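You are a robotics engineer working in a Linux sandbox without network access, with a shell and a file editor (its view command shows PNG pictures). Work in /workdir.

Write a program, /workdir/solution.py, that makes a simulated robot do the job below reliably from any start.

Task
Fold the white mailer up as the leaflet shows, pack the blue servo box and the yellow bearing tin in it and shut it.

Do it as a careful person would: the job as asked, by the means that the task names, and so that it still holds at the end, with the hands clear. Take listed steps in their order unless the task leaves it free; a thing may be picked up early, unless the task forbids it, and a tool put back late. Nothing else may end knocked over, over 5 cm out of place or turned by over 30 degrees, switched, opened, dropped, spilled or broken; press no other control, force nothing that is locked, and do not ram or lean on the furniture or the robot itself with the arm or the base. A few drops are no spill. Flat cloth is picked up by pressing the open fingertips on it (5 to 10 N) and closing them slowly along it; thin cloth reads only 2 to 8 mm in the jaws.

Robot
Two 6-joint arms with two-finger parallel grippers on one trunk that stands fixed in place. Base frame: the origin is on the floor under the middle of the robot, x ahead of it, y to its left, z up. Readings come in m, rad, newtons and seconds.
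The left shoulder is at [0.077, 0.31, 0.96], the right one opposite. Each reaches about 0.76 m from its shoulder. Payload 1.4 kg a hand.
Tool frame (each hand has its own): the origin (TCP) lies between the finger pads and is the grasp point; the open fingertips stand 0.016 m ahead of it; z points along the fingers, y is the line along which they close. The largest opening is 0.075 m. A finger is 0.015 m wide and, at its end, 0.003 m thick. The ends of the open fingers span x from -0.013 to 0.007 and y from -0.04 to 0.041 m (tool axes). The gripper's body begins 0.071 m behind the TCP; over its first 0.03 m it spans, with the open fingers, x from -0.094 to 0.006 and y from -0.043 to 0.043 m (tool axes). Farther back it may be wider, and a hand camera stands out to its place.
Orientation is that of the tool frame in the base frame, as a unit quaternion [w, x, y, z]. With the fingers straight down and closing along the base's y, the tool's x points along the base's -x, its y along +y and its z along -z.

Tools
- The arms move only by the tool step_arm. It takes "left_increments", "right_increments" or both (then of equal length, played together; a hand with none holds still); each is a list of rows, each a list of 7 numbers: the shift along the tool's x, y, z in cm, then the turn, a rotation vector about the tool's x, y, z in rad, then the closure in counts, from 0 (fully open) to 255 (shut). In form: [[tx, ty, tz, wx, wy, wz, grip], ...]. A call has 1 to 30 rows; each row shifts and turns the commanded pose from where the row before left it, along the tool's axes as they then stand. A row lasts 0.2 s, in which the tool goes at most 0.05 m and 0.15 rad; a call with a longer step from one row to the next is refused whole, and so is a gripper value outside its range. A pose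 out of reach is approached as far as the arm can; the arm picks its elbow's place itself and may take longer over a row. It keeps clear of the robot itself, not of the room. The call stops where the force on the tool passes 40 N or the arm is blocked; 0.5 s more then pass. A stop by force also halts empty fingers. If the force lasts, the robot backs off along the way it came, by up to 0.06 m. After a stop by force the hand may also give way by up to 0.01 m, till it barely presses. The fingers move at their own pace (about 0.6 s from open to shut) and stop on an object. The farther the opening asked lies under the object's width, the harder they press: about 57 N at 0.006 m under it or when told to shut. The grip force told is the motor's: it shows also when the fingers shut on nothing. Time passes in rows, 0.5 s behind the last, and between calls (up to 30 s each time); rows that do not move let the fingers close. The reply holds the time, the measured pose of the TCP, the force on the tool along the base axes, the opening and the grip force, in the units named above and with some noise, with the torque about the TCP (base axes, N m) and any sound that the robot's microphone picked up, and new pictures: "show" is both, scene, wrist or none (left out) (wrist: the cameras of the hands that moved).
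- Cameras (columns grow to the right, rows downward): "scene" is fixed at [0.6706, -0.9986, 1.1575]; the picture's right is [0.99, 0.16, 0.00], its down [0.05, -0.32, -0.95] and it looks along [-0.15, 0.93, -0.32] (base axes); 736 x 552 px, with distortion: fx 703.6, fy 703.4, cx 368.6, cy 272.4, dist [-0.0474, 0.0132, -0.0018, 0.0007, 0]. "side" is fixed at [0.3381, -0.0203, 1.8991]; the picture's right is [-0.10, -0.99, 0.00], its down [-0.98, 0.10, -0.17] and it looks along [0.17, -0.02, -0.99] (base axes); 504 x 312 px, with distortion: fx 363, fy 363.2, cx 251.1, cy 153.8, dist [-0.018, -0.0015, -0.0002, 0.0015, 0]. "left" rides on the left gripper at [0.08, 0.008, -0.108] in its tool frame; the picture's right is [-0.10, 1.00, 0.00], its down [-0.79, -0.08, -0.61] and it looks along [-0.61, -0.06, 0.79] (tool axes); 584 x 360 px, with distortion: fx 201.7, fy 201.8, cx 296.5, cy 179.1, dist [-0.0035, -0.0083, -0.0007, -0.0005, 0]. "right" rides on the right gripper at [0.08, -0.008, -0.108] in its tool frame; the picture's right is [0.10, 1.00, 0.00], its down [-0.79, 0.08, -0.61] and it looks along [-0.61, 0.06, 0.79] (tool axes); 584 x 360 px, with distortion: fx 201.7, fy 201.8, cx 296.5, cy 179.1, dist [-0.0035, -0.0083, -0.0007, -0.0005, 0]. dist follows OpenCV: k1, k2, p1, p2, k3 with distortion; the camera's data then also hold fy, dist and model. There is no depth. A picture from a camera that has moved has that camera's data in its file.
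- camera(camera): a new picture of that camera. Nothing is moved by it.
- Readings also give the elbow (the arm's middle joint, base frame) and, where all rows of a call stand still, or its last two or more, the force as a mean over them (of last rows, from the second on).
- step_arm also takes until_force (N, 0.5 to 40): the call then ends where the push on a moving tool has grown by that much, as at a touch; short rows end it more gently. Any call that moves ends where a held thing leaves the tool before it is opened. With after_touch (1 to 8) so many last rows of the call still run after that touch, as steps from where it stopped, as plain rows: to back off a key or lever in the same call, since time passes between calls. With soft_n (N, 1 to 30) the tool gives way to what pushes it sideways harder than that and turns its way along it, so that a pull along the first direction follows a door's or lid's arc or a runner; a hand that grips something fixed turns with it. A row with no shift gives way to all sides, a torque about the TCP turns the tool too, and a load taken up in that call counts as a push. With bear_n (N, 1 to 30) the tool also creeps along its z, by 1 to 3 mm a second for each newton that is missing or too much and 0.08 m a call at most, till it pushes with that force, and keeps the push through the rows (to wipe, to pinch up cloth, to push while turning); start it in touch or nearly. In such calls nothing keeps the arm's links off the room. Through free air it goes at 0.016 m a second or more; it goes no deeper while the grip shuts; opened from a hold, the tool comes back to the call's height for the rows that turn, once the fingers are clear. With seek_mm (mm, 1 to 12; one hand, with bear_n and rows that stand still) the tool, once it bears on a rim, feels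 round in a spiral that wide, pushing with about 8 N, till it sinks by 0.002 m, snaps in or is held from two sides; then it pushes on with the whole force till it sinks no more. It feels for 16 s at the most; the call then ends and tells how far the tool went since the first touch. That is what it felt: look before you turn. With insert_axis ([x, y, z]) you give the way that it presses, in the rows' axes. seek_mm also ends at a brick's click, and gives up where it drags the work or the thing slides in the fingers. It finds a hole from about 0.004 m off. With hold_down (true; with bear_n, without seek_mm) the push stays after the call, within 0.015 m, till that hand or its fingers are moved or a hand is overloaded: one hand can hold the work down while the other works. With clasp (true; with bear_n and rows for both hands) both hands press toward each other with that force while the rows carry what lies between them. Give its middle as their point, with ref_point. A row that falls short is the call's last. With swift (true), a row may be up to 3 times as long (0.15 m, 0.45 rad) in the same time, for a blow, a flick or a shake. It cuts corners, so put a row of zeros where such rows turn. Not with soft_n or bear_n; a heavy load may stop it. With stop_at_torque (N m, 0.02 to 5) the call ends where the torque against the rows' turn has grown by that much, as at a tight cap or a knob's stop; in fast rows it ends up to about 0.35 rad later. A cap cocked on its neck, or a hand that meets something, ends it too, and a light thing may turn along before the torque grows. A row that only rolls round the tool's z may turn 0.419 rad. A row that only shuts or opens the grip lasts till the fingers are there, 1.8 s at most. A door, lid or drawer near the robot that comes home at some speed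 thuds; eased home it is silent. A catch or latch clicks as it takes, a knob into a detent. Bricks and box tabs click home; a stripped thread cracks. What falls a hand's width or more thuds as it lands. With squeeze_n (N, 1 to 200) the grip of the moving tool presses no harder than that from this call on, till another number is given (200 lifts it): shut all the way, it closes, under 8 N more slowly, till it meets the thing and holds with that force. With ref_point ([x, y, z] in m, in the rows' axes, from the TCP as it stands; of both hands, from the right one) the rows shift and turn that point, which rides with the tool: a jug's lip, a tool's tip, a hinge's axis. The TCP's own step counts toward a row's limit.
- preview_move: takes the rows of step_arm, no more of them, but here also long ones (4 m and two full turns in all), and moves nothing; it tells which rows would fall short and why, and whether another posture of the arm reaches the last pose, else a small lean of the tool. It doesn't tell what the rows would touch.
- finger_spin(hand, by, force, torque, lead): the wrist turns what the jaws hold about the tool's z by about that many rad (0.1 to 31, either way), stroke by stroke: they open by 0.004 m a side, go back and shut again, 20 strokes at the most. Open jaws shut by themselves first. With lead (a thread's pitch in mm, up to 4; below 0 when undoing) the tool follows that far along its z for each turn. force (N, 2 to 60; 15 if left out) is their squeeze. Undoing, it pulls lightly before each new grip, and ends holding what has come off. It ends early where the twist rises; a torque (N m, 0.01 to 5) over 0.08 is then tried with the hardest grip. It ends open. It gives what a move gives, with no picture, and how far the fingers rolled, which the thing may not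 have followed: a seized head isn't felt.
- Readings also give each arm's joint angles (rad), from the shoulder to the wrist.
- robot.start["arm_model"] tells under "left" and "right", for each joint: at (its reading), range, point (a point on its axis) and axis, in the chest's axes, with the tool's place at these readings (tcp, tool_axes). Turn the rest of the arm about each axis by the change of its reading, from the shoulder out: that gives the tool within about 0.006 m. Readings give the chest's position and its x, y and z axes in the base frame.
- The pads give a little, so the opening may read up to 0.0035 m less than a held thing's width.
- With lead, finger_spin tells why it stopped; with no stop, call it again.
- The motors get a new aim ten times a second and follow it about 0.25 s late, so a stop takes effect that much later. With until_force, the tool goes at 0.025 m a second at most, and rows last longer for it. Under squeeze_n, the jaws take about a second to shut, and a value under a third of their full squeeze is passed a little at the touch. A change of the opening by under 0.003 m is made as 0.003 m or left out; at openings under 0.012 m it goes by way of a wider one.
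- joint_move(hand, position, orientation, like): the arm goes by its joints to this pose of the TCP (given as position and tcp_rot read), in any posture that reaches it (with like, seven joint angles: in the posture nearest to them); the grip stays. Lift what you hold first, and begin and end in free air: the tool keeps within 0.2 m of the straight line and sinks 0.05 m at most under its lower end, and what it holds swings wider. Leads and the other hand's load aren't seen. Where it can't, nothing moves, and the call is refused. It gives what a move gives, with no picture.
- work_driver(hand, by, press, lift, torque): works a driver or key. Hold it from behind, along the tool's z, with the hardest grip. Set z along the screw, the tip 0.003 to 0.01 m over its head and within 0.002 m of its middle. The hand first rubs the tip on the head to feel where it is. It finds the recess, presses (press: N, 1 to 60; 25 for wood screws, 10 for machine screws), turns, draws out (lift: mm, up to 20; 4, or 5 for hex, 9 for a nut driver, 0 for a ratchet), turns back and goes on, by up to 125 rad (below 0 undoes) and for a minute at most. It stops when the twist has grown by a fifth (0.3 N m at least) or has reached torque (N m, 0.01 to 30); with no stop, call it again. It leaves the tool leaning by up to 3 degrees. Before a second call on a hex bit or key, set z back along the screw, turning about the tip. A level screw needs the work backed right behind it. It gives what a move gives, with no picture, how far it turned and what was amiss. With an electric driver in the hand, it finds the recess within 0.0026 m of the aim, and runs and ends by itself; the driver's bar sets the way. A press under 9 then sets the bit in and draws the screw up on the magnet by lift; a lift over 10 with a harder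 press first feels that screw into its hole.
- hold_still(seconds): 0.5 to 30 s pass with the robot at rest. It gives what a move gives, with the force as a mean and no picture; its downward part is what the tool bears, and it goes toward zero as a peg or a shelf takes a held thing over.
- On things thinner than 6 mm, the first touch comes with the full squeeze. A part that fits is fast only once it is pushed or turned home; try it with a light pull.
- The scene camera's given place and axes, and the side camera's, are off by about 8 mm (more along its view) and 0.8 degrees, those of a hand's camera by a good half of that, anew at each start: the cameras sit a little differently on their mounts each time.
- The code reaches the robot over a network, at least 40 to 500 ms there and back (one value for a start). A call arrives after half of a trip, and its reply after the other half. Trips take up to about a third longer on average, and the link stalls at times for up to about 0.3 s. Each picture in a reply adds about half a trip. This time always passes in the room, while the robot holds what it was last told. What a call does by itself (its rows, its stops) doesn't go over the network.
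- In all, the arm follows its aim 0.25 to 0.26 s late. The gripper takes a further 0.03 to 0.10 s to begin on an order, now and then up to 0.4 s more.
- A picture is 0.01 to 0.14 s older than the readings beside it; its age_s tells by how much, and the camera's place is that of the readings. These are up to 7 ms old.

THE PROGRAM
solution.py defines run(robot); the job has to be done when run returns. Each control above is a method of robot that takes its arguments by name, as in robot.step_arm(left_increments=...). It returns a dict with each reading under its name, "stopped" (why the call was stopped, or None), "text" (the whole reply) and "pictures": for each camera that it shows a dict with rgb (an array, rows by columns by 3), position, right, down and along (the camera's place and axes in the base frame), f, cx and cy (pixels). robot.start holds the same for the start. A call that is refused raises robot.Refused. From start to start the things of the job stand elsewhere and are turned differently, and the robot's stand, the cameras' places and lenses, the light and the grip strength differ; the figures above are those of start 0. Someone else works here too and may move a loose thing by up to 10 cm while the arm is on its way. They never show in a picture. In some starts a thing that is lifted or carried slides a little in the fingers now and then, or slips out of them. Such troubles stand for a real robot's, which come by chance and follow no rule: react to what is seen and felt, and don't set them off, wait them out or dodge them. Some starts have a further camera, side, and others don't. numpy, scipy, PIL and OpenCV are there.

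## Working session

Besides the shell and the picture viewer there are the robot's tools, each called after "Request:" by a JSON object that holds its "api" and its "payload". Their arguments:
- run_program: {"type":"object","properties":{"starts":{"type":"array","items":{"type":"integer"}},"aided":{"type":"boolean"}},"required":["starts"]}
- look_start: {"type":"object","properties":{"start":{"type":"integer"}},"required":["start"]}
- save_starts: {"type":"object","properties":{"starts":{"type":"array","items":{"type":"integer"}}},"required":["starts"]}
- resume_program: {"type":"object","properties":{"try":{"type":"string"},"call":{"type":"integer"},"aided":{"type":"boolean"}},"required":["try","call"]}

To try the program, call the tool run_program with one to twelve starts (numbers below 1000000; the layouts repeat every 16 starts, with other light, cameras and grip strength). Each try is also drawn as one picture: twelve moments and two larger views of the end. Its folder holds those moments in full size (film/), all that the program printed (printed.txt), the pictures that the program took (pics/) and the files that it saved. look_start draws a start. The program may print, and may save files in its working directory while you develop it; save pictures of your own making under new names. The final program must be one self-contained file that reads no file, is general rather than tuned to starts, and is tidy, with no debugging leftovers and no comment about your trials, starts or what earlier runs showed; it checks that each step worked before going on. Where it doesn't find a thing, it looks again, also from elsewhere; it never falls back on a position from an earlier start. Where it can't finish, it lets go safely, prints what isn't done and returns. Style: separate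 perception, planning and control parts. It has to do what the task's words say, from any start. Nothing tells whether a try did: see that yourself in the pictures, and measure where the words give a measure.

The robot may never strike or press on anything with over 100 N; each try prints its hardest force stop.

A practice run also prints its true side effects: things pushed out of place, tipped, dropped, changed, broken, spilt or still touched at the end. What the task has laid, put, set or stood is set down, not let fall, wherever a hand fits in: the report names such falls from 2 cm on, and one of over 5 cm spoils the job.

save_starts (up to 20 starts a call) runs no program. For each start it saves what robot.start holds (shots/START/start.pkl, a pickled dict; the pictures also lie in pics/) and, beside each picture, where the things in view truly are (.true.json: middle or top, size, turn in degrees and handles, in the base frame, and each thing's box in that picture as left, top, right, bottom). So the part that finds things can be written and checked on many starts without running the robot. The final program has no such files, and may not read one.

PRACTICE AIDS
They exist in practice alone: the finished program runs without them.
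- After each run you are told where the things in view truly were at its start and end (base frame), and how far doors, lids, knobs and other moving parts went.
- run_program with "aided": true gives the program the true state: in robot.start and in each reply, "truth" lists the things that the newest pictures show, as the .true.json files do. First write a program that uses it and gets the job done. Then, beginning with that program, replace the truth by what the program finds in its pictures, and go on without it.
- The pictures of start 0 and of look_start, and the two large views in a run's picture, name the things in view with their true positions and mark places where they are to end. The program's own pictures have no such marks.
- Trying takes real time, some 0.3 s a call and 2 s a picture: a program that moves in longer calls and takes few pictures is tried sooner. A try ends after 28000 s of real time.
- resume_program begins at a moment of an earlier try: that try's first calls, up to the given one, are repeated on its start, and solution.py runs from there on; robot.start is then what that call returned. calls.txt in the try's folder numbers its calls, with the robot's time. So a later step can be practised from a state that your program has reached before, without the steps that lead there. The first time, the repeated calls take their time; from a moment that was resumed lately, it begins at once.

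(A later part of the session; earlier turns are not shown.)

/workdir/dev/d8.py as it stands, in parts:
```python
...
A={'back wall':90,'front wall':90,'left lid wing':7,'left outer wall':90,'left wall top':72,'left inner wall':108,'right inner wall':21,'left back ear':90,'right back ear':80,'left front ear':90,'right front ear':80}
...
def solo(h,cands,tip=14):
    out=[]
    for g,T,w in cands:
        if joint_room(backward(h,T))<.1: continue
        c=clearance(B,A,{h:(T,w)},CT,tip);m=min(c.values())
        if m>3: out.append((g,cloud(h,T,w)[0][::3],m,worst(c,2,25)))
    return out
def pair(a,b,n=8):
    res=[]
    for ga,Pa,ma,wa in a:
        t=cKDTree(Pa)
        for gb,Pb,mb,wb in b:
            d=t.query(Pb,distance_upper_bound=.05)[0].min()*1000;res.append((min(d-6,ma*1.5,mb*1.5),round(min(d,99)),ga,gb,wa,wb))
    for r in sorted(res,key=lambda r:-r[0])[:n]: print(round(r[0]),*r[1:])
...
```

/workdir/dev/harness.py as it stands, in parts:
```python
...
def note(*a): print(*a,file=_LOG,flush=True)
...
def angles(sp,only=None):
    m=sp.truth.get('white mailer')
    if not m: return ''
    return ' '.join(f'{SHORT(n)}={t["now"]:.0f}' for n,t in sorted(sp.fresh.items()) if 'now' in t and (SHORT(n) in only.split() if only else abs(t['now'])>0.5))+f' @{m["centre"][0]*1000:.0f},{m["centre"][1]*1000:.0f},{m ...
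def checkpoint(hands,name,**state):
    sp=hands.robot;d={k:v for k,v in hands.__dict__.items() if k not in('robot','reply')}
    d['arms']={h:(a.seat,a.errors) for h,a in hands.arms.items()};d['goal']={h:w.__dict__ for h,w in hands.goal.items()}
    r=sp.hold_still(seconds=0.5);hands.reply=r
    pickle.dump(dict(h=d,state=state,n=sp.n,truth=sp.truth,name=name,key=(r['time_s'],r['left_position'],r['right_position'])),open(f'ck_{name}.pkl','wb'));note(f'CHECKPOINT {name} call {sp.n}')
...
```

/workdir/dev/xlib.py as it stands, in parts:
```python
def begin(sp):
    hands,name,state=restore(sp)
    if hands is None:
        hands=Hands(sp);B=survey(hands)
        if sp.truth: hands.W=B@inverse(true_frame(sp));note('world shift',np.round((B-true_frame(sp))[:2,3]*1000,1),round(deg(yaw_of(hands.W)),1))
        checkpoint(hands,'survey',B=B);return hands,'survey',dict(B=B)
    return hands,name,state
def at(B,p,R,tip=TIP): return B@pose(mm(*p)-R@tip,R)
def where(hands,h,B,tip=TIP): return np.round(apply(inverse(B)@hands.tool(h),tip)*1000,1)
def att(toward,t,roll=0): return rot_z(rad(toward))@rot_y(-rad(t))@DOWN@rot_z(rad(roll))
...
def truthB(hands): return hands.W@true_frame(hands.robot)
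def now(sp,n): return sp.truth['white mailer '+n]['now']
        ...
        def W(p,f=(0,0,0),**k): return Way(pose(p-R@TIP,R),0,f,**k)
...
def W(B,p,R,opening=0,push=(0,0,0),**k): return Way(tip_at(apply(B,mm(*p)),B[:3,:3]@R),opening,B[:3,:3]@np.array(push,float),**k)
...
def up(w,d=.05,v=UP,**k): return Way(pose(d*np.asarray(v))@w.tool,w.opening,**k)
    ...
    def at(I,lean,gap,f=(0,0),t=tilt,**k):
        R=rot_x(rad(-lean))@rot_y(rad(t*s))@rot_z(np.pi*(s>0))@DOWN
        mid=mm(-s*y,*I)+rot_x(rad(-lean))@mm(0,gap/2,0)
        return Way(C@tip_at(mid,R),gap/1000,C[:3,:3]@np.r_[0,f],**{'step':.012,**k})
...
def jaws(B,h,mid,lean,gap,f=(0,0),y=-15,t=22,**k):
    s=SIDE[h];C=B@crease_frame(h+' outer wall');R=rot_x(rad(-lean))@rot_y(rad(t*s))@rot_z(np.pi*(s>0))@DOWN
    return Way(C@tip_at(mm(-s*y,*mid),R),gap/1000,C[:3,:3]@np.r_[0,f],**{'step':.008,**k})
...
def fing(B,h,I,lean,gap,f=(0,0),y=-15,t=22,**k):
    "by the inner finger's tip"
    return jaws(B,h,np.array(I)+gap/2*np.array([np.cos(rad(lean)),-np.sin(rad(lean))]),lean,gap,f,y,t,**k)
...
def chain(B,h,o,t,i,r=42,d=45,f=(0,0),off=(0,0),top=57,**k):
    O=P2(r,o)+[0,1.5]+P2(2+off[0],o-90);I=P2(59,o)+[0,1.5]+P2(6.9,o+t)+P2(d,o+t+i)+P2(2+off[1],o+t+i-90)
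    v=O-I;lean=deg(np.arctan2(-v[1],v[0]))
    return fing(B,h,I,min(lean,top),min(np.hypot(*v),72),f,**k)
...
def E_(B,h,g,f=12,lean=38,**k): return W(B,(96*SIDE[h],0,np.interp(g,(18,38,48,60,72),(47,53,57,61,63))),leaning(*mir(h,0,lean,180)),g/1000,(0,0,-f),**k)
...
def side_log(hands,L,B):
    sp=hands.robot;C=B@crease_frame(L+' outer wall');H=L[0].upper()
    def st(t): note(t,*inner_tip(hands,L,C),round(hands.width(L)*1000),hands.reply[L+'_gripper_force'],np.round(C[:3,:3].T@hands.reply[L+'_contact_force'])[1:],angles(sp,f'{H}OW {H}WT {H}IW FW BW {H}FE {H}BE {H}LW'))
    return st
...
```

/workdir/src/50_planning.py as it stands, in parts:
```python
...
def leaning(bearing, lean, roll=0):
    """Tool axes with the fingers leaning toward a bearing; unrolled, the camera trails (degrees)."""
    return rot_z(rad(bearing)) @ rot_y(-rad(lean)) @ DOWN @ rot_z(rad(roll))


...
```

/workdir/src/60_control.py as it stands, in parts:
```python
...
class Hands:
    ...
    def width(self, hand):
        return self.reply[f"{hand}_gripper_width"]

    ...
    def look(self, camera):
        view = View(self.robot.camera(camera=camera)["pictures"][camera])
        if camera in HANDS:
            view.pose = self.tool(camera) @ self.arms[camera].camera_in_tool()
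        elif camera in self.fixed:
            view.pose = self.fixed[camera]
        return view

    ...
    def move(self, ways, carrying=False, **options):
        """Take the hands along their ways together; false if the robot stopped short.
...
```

```bash
cd /workdir/dev; sed -i '/^for fl in/,$d' d8.py; cat >> d8.py <<'EOF'
A['lid']=-6
pushR=solo('right',[((y,z,b,l,r),at(B,(-85,y,z),att(b,l,r)),0) for y in(-30,-15,0) for z in(20,28) for b in(185,175,165,155) for l in(38,45,52) for r in(-15,0,15,30)])
ridgeL=solo('left',[((y,b,l,r),at(B,(-95,y,67),att(b,l,r)),0) for y in(-35,0,30) for b in(0,25,50) for l in(45,55) for r in(-90,-45,0,45,90)])
print(len(ridgeL),len(pushR));pair(ridgeL,pushR)
for p in sorted(pushR,key=lambda p:-p[2])[:6]: print(p[0],p[3])
EOF
time python3 d8.py
```

```text
53 12
8 16 (-35, 50, 55, -90) (0, 28, 175, 45, -15) l:front wall 10, l:left wall top 13 r:tuck flap 5, r:front wall 5
8 15 (-35, 50, 55, 90) (0, 28, 175, 45, -15) l:front wall 6, l:left wall top 11 r:tuck flap 5, r:front wall 5
7 13 (-35, 25, 55, -90) (0, 28, 175, 45, -15) l:front wall 12, l:left outer wall 15 r:tuck flap 5, r:front wall 5
7 14 (-35, 25, 55, -90) (-15, 28, 155, 45, 15) l:front wall 12, l:left outer wall 15 r:front wall 5, r:left inner wall 6
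7 14 (-35, 50, 55, -90) (-15, 28, 155, 45, 15) l:front wall 10, l:left wall top 13 r:front wall 5, r:left inner wall 6
7 13 (-35, 25, 45, -90) (0, 28, 175, 45, -15) l:front wall 13, l:left outer wall 17 r:tuck flap 5, r:front wall 5
7 13 (-35, 50, 45, -90) (-15, 28, 155, 45, 15) l:front wall 11, l:left wall top 15 r:front wall 5, r:left inner wall 6
6 12 (-35, 50, 55, -45) (-15, 28, 155, 45, 15) l:front wall 12, l:left outer wall 13 r:front wall 5, r:left inner wall 6
(0, 28, 175, 45, -15) r:tuck flap 5, r:front wall 5
(-15, 28, 155, 45, 15) r:front wall 5, r:left inner wall 6
(-15, 28, 175, 45, 0) r:front wall 5, r:right front ear 5
(-15, 28, 155, 52, 30) r:lid 4, r:front wall 5
(-15, 28, 175, 38, -15) r:left wall top 4, r:left inner wall 4
(0, 28, 175, 52, -15) r:front wall 3, r:right back ear 6
real	0m9.455s
user	0m9.497s
sys	0m0.108s
```

```bash
cd /workdir; cat > dev/x.py <<'EOF'
def main(sp):
    hands,name,S=begin(sp);L='left';R='right';B=truthB(hands)
    def st(t): note(t,where(hands,L,B),where(hands,R,B),*[now(sp,'left '+k) for k in('outer wall','wall top','inner wall')],angles(sp,'FW BW L'))
    def P(x,z,f=(0,0),**k): return W(B,(x,-36,z),leaning(25,55,-90),0,(f[0],0,f[1]),**k)
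    def Q(x,z,f=(0,0),**k): return W(B,(x,-8,z),leaning(168,45,3),0,(f[0],0,f[1]),**k)
    hands.move({L:[W(B,(-140,-30,110),leaning(15,30,-90)),P(-105,95),P(-88,80,step=.015),P(-88,64,(0,-2),step=.008),P(-88,63,(0,-6),rest=1)]});st('ridge')
    hands.move({R:[E_(B,R,40,1,rest=1),up(E_(B,R,60),.02,step=.01),up(E_(B,R,60),.09),W(B,(20,-10,150),leaning(170,40,90)),Q(-20,125),Q(-55,60,step=.02),Q(-70,32,step=.01)]});st('in')
    checkpoint(hands,'two')
    for fo,fd in((3,6),(6,6),(10,6),(14,6),(10,14),(10,22),(6,28),(2,28)):
        hands.move({L:P(-88,62,(fo,-fd),rest=2),R:Q(-85,28,(-fo,0),rest=2)});st((fo,fd))
    hands.look('scene')
    hands.move({L:[P(-88,63,(0,-6))],R:Q(-70,32)});hands.move({L:P(-95,85)});st('off')
EOF
dev/mk dev/x.py
```

```text
(no output)
```

Request:
{"api": "resume_program", "payload": {"try": "058_start2", "call": 156, "aided": true}}

```text
start 2: the program ran to its end; ended at 452 s after 15 calls; force stops 0; side effects: parcel left inner is still touched; picture: runs/060_start2/film.png
truly, at the start (base frame, m): white mailer middle [0.41, 0.05, 0.741], turned -77.0 degrees; blue servo box middle [0.467, 0.336, 0.75], turned -33.0 degrees; white mailer inside top [0.414, 0.051, 0.743], turned -77.0 degrees; yellow bearing tin middle [0.488, -0.346, 0.748], turned 44.0 degrees; white mailer right front ear middle [0.354, -0.086, 0.741], turned to -0.0 degrees (shut 90.0, open 0.0); white mailer right outer wall middle [0.438, -0.075, 0.741], turned to -0.0 degrees (shut 90.0, open 0.0); white mailer right wall top middle [0.445, -0.107, 0.741], turned to 0.0 degrees (shut 90.0, open 0.0); white mailer right inner wall middle [0.453, -0.138, 0.741], turned to 0.0 degrees (shut 90.0, open 0.0); white mailer front wall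 middle [0.326, 0.031, 0.741], turned to 0.0 degrees (shut 90.0, open 0.0); white mailer right back ear middle [0.519, -0.048, 0.741], turned to 0.0 degrees (shut 90.0, open 0.0); white mailer back wall middle [0.494, 0.069, 0.741], turned to -0.0 degrees (shut 90.0, open 0.0); white mailer left front ear middle [0.301, 0.148, 0.741], turned to -0.0 degrees (shut 90.0, open 0.0); white mailer left outer wall middle [0.381, 0.175, 0.741], turned to -0.0 degrees (shut 90.0, open 0.0); white mailer right lid wing middle [0.601, -0.018, 0.741], turned to 0.0 degrees (shut 90.0, open 0.0); white mailer left inner wall middle [0.367, 0.238, 0.741], turned to 0.0 degrees (shut 90.0, open 0.0); white mailer left wall top middle [0.374, 0.207, 0.741], turned to 0.0 degrees (shut 90.0, open 0.0)
truly, at the end (base frame, m): white mailer middle [0.379, 0.083, 0.742], turned -81.0 degrees; blue servo box middle [0.467, 0.336, 0.75], turned -33.0 degrees; yellow bearing tin middle [0.488, -0.346, 0.748], turned 44.0 degrees; white mailer front wall middle [0.318, 0.074, 0.77], turned to 79.5 degrees (shut 90.0, open 0.0); white mailer left front ear middle [0.328, 0.172, 0.774], turned to 87.8 degrees (shut 90.0, open 0.0); white mailer left inner wall middle [0.369, 0.154, 0.794], turned to 52.3 degrees (shut 90.0, open 0.0); white mailer back wall middle [0.439, 0.092, 0.771], turned to 81.7 degrees (shut 90.0, open 0.0); white mailer right front ear middle [0.356, -0.028, 0.773], turned to 62.8 degrees (shut 90.0, open 0.0); white mailer left wall top middle [0.364, 0.184, 0.802], turned to 63.1 degrees (shut 90.0, open 0.0); white mailer right back ear middle [0.433, -0.016, 0.773], turned to 62.5 degrees (shut 90.0, open 0.0); white mailer left outer wall middle [0.364, 0.184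, 0.771], turned to 83.5 degrees (shut 90.0, open 0.0); white mailer right outer wall middle [0.398, -0.043, 0.742], turned to -0.0 degrees (shut 90.0, open 0.0); white mailer left back ear middle [0.401, 0.183, 0.773], turned to 88.1 degrees (shut 90.0, open 0.0); white mailer lid middle [0.452, 0.094, 0.854], turned to -0.4 degrees (shut 90.0, open 0.0); white mailer right lid wing middle [0.468, -0.013, 0.855], turned to 0.0 degrees (shut 90.0, open 0.0); white mailer right wall top middle [0.403, -0.076, 0.742], turned to 0.4 degrees (shut 90.0, open 0.0)
truly, parts that move: white mailer right front ear turns from 90 (shut) to 0 (open) degrees: -0 at the start, -0 to 84.9 on the way, 62.8 at the end; white mailer right outer wall turns from 90 (shut) to 0 (open) degrees: -0 at the start, -0 to 0.7 on the way, -0 at the end; white mailer right wall top turns from 90 (shut) to 0 (open) degrees: 0 at the start, 0 to 0.4 on the way, 0.4 at the end; white mailer right inner wall turns from 90 (shut) to 0 (open) degrees: 0 at the start, 0 to 21.1 on the way, 21.1 at the end; white mailer front wall turns from 90 (shut) to 0 (open) degrees: 0 at the start, 0 to 84.9 on the way, 79.5 at the end; white mailer right back ear turns from 90 (shut) to 0 (open) degrees: 0 at the start, 0 to 76.5 on the way, 62.5 at the end; white mailer back wall turns from 90 (shut) to 0 (open) degrees: -0 at the start, -0 to 82.9 on the way, 81.7 at the end; white mailer left front ear turns from 90 (shut) to 0 (open) degrees: -0 at the start, -0 to 89.5 on the way, 87.8 at the end
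```

```bash
cd /workdir; dev/lg
```

```text
resumed /workdir/runs/058_start2/ck_lside.pkl 0.0005
ridge [-86.2 -34.6 65.7] [92.2 4.6 53.8] 89.5 71.7 102.3 @397,-2,-87
in [-86.5 -34.3 65.1] [-61.4 -3.8 23.3] 88.8 78.3 64.0 BW=83 FW=85 L=-0 @397,-1,-87
CHECKPOINT two call 160
(3, 6) [-86.1 -34.7 64.4] [-79.4 -3.8 17. ] 88.9 81.4 86.1 BW=83 FW=84 L=-0 @399,0,-85
(6, 6) [-83. -47.3 53.9] [-107.8 -8.8 30.7] 88.1 77.5 73.4 BW=83 FW=83 L=-0 @395,36,-86
(10, 6) [-79. -53.3 53.9] [-128.4 -6.5 46.4] 86.5 67.0 68.8 BW=82 FW=82 L=-0 @392,54,-83
(14, 6) [-78.6 -54.4 54.4] [-129.9 -4.1 48. ] 86.3 65.6 69.1 BW=82 FW=82 L=-0 @391,55,-83
(10, 14) [-79. -54.2 54.3] [-131.4 -6.2 48.8] 86.5 64.8 72.3 BW=82 FW=82 L=-0 @391,55,-83 tilt 1
 #166 left hand out of reach, approached as far as the arm can: row 2 (row 2: the arm would meet the robot's body; short by 0.019 m and 0.07 rad)
(10, 22) [-79.4 -58.7 47.9] [-137.1 -8.3 52.2] 86.5 64.8 71.2 BW=82 FW=82 L=-0 @391,55,-83 tilt 1
 #167 left hand out of reach, approached as far as the arm can: row 1 (row 1: the arm would meet the robot's body; short by 0.013 m and 0.052 rad)
(6, 28) [-79.7 -58.5 47.3] [-134. -7.6 52.1] 86.5 64.7 69.8 BW=82 FW=82 L=-0 @391,55,-83 tilt 1
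 #168 left hand out of reach, approached as far as the arm can: row 1 (row 1: the arm would meet the robot's body; short by 0.009 m and 0.052 rad)
(2, 28) [-81.3 -57.6 45.7] [-122.7 -6.5 49.9] 86.0 66.8 59.3 BW=82 FW=81 L=-0 @390,55,-83
off [-111.8 -65.5 43.2] [-62.3 -9. 33.2] 83.5 63.1 52.3 BW=82 FW=79 L=-0 @379,83,-81
calls 171 real 24
```

```bash
cd /workdir; cat > dev/x.py <<'EOF'
def main(sp):
    hands,name,S=begin(sp);L='left';R='right';B=truthB(hands);st0=side_log(hands,L,B)
    def st(t): st0(t);note('     ',*[now(sp,'left '+k) for k in('outer wall','wall top','inner wall')])
    hands.move({L:[chain(B,L,*s,r,d,f,off) for s,r,d,f,off in(((90,62,12),42,45,(-2,0),(0,8)),((90,80,20),42,45,(-2,-.5),(0,0)),((90,90,35),38,42,(-2,-1.2),(0,0)),((90,92,55),28,45,(-1,-1.2),(0,0)))]});st('hook')
    hands.move({R:[E_(B,R,44,2,rest=1),up(E_(B,R,60),.02,step=.01),up(E_(B,R,60),.06)]});st('free')
    hands.move({L:[chain(B,L,90,88,66,18,48,(0,-.5)),fing(B,L,(-23,10),0,26)]});st('low')
    checkpoint(hands,'low')
    for q in(8,14,22,32):
        hands.move({L:jaws(B,L,(-3.5 if q>14 else -7,10),0,0,(0,0),rest=4)},squeeze_n=q);st(q)
        if hands.width(L)<.011: break
    sp.hold_still(seconds=2);st('held')
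    hands.move({L:jaws(B,L,(-3.5,10),0,12,rest=3)});st('loose')
    hands.move({L:jaws(B,L,(-12,12),0,45,rest=3)});st('open')
    hands.move({L:jaws(B,L,(-15,85),0,60,step=.02)});st('off');hands.look('left')
    checkpoint(hands,'lside')
EOF
dev/mk dev/x.py
```

```text
(no output)
```

Request:
{"api": "resume_program", "payload": {"try": "057_start2", "call": 139, "aided": true}}

```text
start 2: the program ran to its end; ended at 428 s after 14 calls; force stops 0; side effects: none; picture: runs/061_start2/film.png
truly, at the start (base frame, m): white mailer middle [0.41, 0.05, 0.741], turned -77.0 degrees; blue servo box middle [0.467, 0.336, 0.75], turned -33.0 degrees; white mailer inside top [0.414, 0.051, 0.743], turned -77.0 degrees; yellow bearing tin middle [0.488, -0.346, 0.748], turned 44.0 degrees; white mailer right front ear middle [0.354, -0.086, 0.741], turned to -0.0 degrees (shut 90.0, open 0.0); white mailer right outer wall middle [0.438, -0.075, 0.741], turned to -0.0 degrees (shut 90.0, open 0.0); white mailer right wall top middle [0.445, -0.107, 0.741], turned to 0.0 degrees (shut 90.0, open 0.0); white mailer right inner wall middle [0.453, -0.138, 0.741], turned to 0.0 degrees (shut 90.0, open 0.0); white mailer front wall middle [0.326, 0.031, 0.741], turned to 0.0 degrees (shut 90.0, open 0.0); white mailer right back ear middle [0.519, -0.048, 0.741], turned to 0.0 degrees (shut 90.0, open 0.0); white mailer back wall middle [0.494, 0.069, 0.741], turned to -0.0 degrees (shut 90.0, open 0.0); white mailer left front ear middle [0.301, 0.148, 0.741], turned to -0.0 degrees (shut 90.0, open 0.0); white mailer left outer wall middle [0.381, 0.175, 0.741], turned to -0.0 degrees (shut 90.0, open 0.0); white mailer right lid wing middle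 [0.601, -0.018, 0.741], turned to 0.0 degrees (shut 90.0, open 0.0); white mailer left inner wall middle [0.367, 0.238, 0.741], turned to 0.0 degrees (shut 90.0, open 0.0); white mailer left wall top middle [0.374, 0.207, 0.741], turned to 0.0 degrees (shut 90.0, open 0.0)
truly, at the end (base frame, m): white mailer middle [0.402, -0.007, 0.741], turned -86.0 degrees; blue servo box middle [0.467, 0.336, 0.75], turned -33.0 degrees; white mailer inside top [0.406, -0.007, 0.743], turned -86.0 degrees; yellow bearing tin middle [0.488, -0.346, 0.748], turned 44.0 degrees; white mailer left wall top middle [0.395, 0.089, 0.802], turned to 73.6 degrees (shut 90.0, open 0.0); white mailer left front ear middle [0.361, 0.086, 0.772], turned to 89.4 degrees (shut 90.0, open 0.0); white mailer right lid wing middle [0.474, -0.111, 0.856], turned to 0.0 degrees (shut 90.0, open 0.0); white mailer left inner wall middle [0.396, 0.081, 0.774], turned to 98.6 degrees (shut 90.0, open 0.0); white mailer left outer wall middle [0.395, 0.092, 0.771], turned to 89.2 degrees (shut 90.0, open 0.0); white mailer left lid wing middle [0.456, 0.106, 0.856], turned to 6.8 degrees (shut 90.0, open 0.0); white mailer left back ear middle [0.429, 0.09, 0.771], turned to 89.4 degrees (shut 90.0, open 0.0); white mailer right front ear middle [0.375, -0.107, 0.772], turned to 83.7 degrees (shut 90.0, open 0.0); white mailer right back ear middle [0.444, -0.107, 0.771], turned to 71.7 degrees (shut 90.0, open 0.0); white mailer front wall middle [0.343, -0.011, 0.771], turned to 84.2 degrees (shut 90.0, open 0.0); white mailer lid middle [0.466, -0.002, 0.855], turned to -0.2 degrees (shut 90.0, open 0.0); white mailer right outer wall middle [0.412, -0.135, 0.742], turned to 0.4 degrees (shut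 90.0, open 0.0)
truly, parts that move: white mailer right front ear turns from 90 (shut) to 0 (open) degrees: -0 at the start, -0 to 88.3 on the way, 83.7 at the end; white mailer right outer wall turns from 90 (shut) to 0 (open) degrees: -0 at the start, -0 to 0.9 on the way, 0.4 at the end; white mailer right wall top turns from 90 (shut) to 0 (open) degrees: 0 at the start, 0 to 0.5 on the way, 0.5 at the end; white mailer right inner wall turns from 90 (shut) to 0 (open) degrees: 0 at the start, 0 to 21.1 on the way, 21.1 at the end; white mailer front wall turns from 90 (shut) to 0 (open) degrees: 0 at the start, 0 to 88.1 on the way, 84.2 at the end; white mailer right back ear turns from 90 (shut) to 0 (open) degrees: 0 at the start, 0 to 73.3 on the way, 71.7 at the end; white mailer back wall turns from 90 (shut) to 0 (open) degrees: -0 at the start, -0 to 87.1 on the way, 86.5 at the end; white mailer left front ear turns from 90 (shut) to 0 (open) degrees: -0 at the start, -0 to 90 on the way, 89.4 at the end
```

```bash
cd /workdir; dev/lg
```

```text
resumed /workdir/runs/057_start2/ck_upright.pkl 0.0006
hook [-28. 33.4] [5.8 39.7] 34 2.8 [4. 8.] FW=88 LBE=90 LFE=89 LIW=53 LOW=89 LWT=94 @397,1,-86
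 88.9 93.8 53.4
free [-29.5 32.7] [4. 38.8] 34 1.4 [3. 5.] BW=87 FW=85 LBE=90 LFE=90 LIW=51 LLW=7 LOW=90 LWT=97 @402,1,-84
 90.4 96.6 51.3
low [-29.4 22.3] [-4.6 22. ] 25 5.2 [-1. 8.] BW=87 FW=86 LBE=90 LFE=90 LIW=61 LLW=7 LOW=90 LWT=98 @402,-5,-85
 90.2 98.0 60.8
CHECKPOINT low call 143
8 [-26.7 22.2] [-4.5 21.4] 22 6.5 [-2. 2.] BW=87 FW=85 LBE=89 LFE=89 LIW=69 LLW=7 LOW=89 LWT=93 @402,-6,-86
 89.0 93.2 69.0
14 [-26.1 22.1] [-4.6 21.3] 22 11.7 [0. 4.] BW=87 FW=85 LBE=89 LFE=89 LIW=71 LLW=7 LOW=89 LWT=92 @402,-6,-86
 88.9 91.5 71.4
22 [-23.9 22.3] [-4.9 21.4] 19 18.1 [-0. 4.] BW=86 FW=84 LBE=89 LFE=89 LIW=81 LLW=7 LOW=89 LWT=85 @402,-6,-86
 88.9 84.8 81.2
32 [-22.4 22.4] [-5.5 21.5] 17 27.8 [-0. 4.] BW=86 FW=84 LBE=89 LFE=89 LIW=88 LLW=7 LOW=89 LWT=80 @402,-7,-86
 88.9 80.0 88.3
held [-22.4 22.4] [-5.5 21.5] 17 27.8 [-0. 4.] BW=86 FW=84 LBE=89 LFE=89 LIW=95 LLW=7 LOW=89 LWT=76 @402,-7,-86
 89.1 76.0 94.6
loose [-19.9 22.2] [-5.9 21.5] 14 20.6 [-1. 5.] BW=86 FW=84 LBE=89 LFE=89 LIW=98 LLW=7 LOW=89 LWT=74 @402,-7,-86
 89.2 73.8 98.4
open [-32.8 13.2] [12.2 13. ] 45 0.1 [1. 2.] BW=86 FW=84 LBE=89 LFE=89 LIW=99 LLW=7 LOW=89 LWT=74 @402,-7,-86
 89.2 73.6 98.6
off [-44.1 86.3] [15.9 86.3] 60 0.0 [-0. -0.] FW=84 LBE=89 LFE=89 LIW=99 LLW=7 LOW=89 LWT=74 @402,-7,-86
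 89.2 73.6 98.6
CHECKPOINT lside call 153
calls 153 real 24
```

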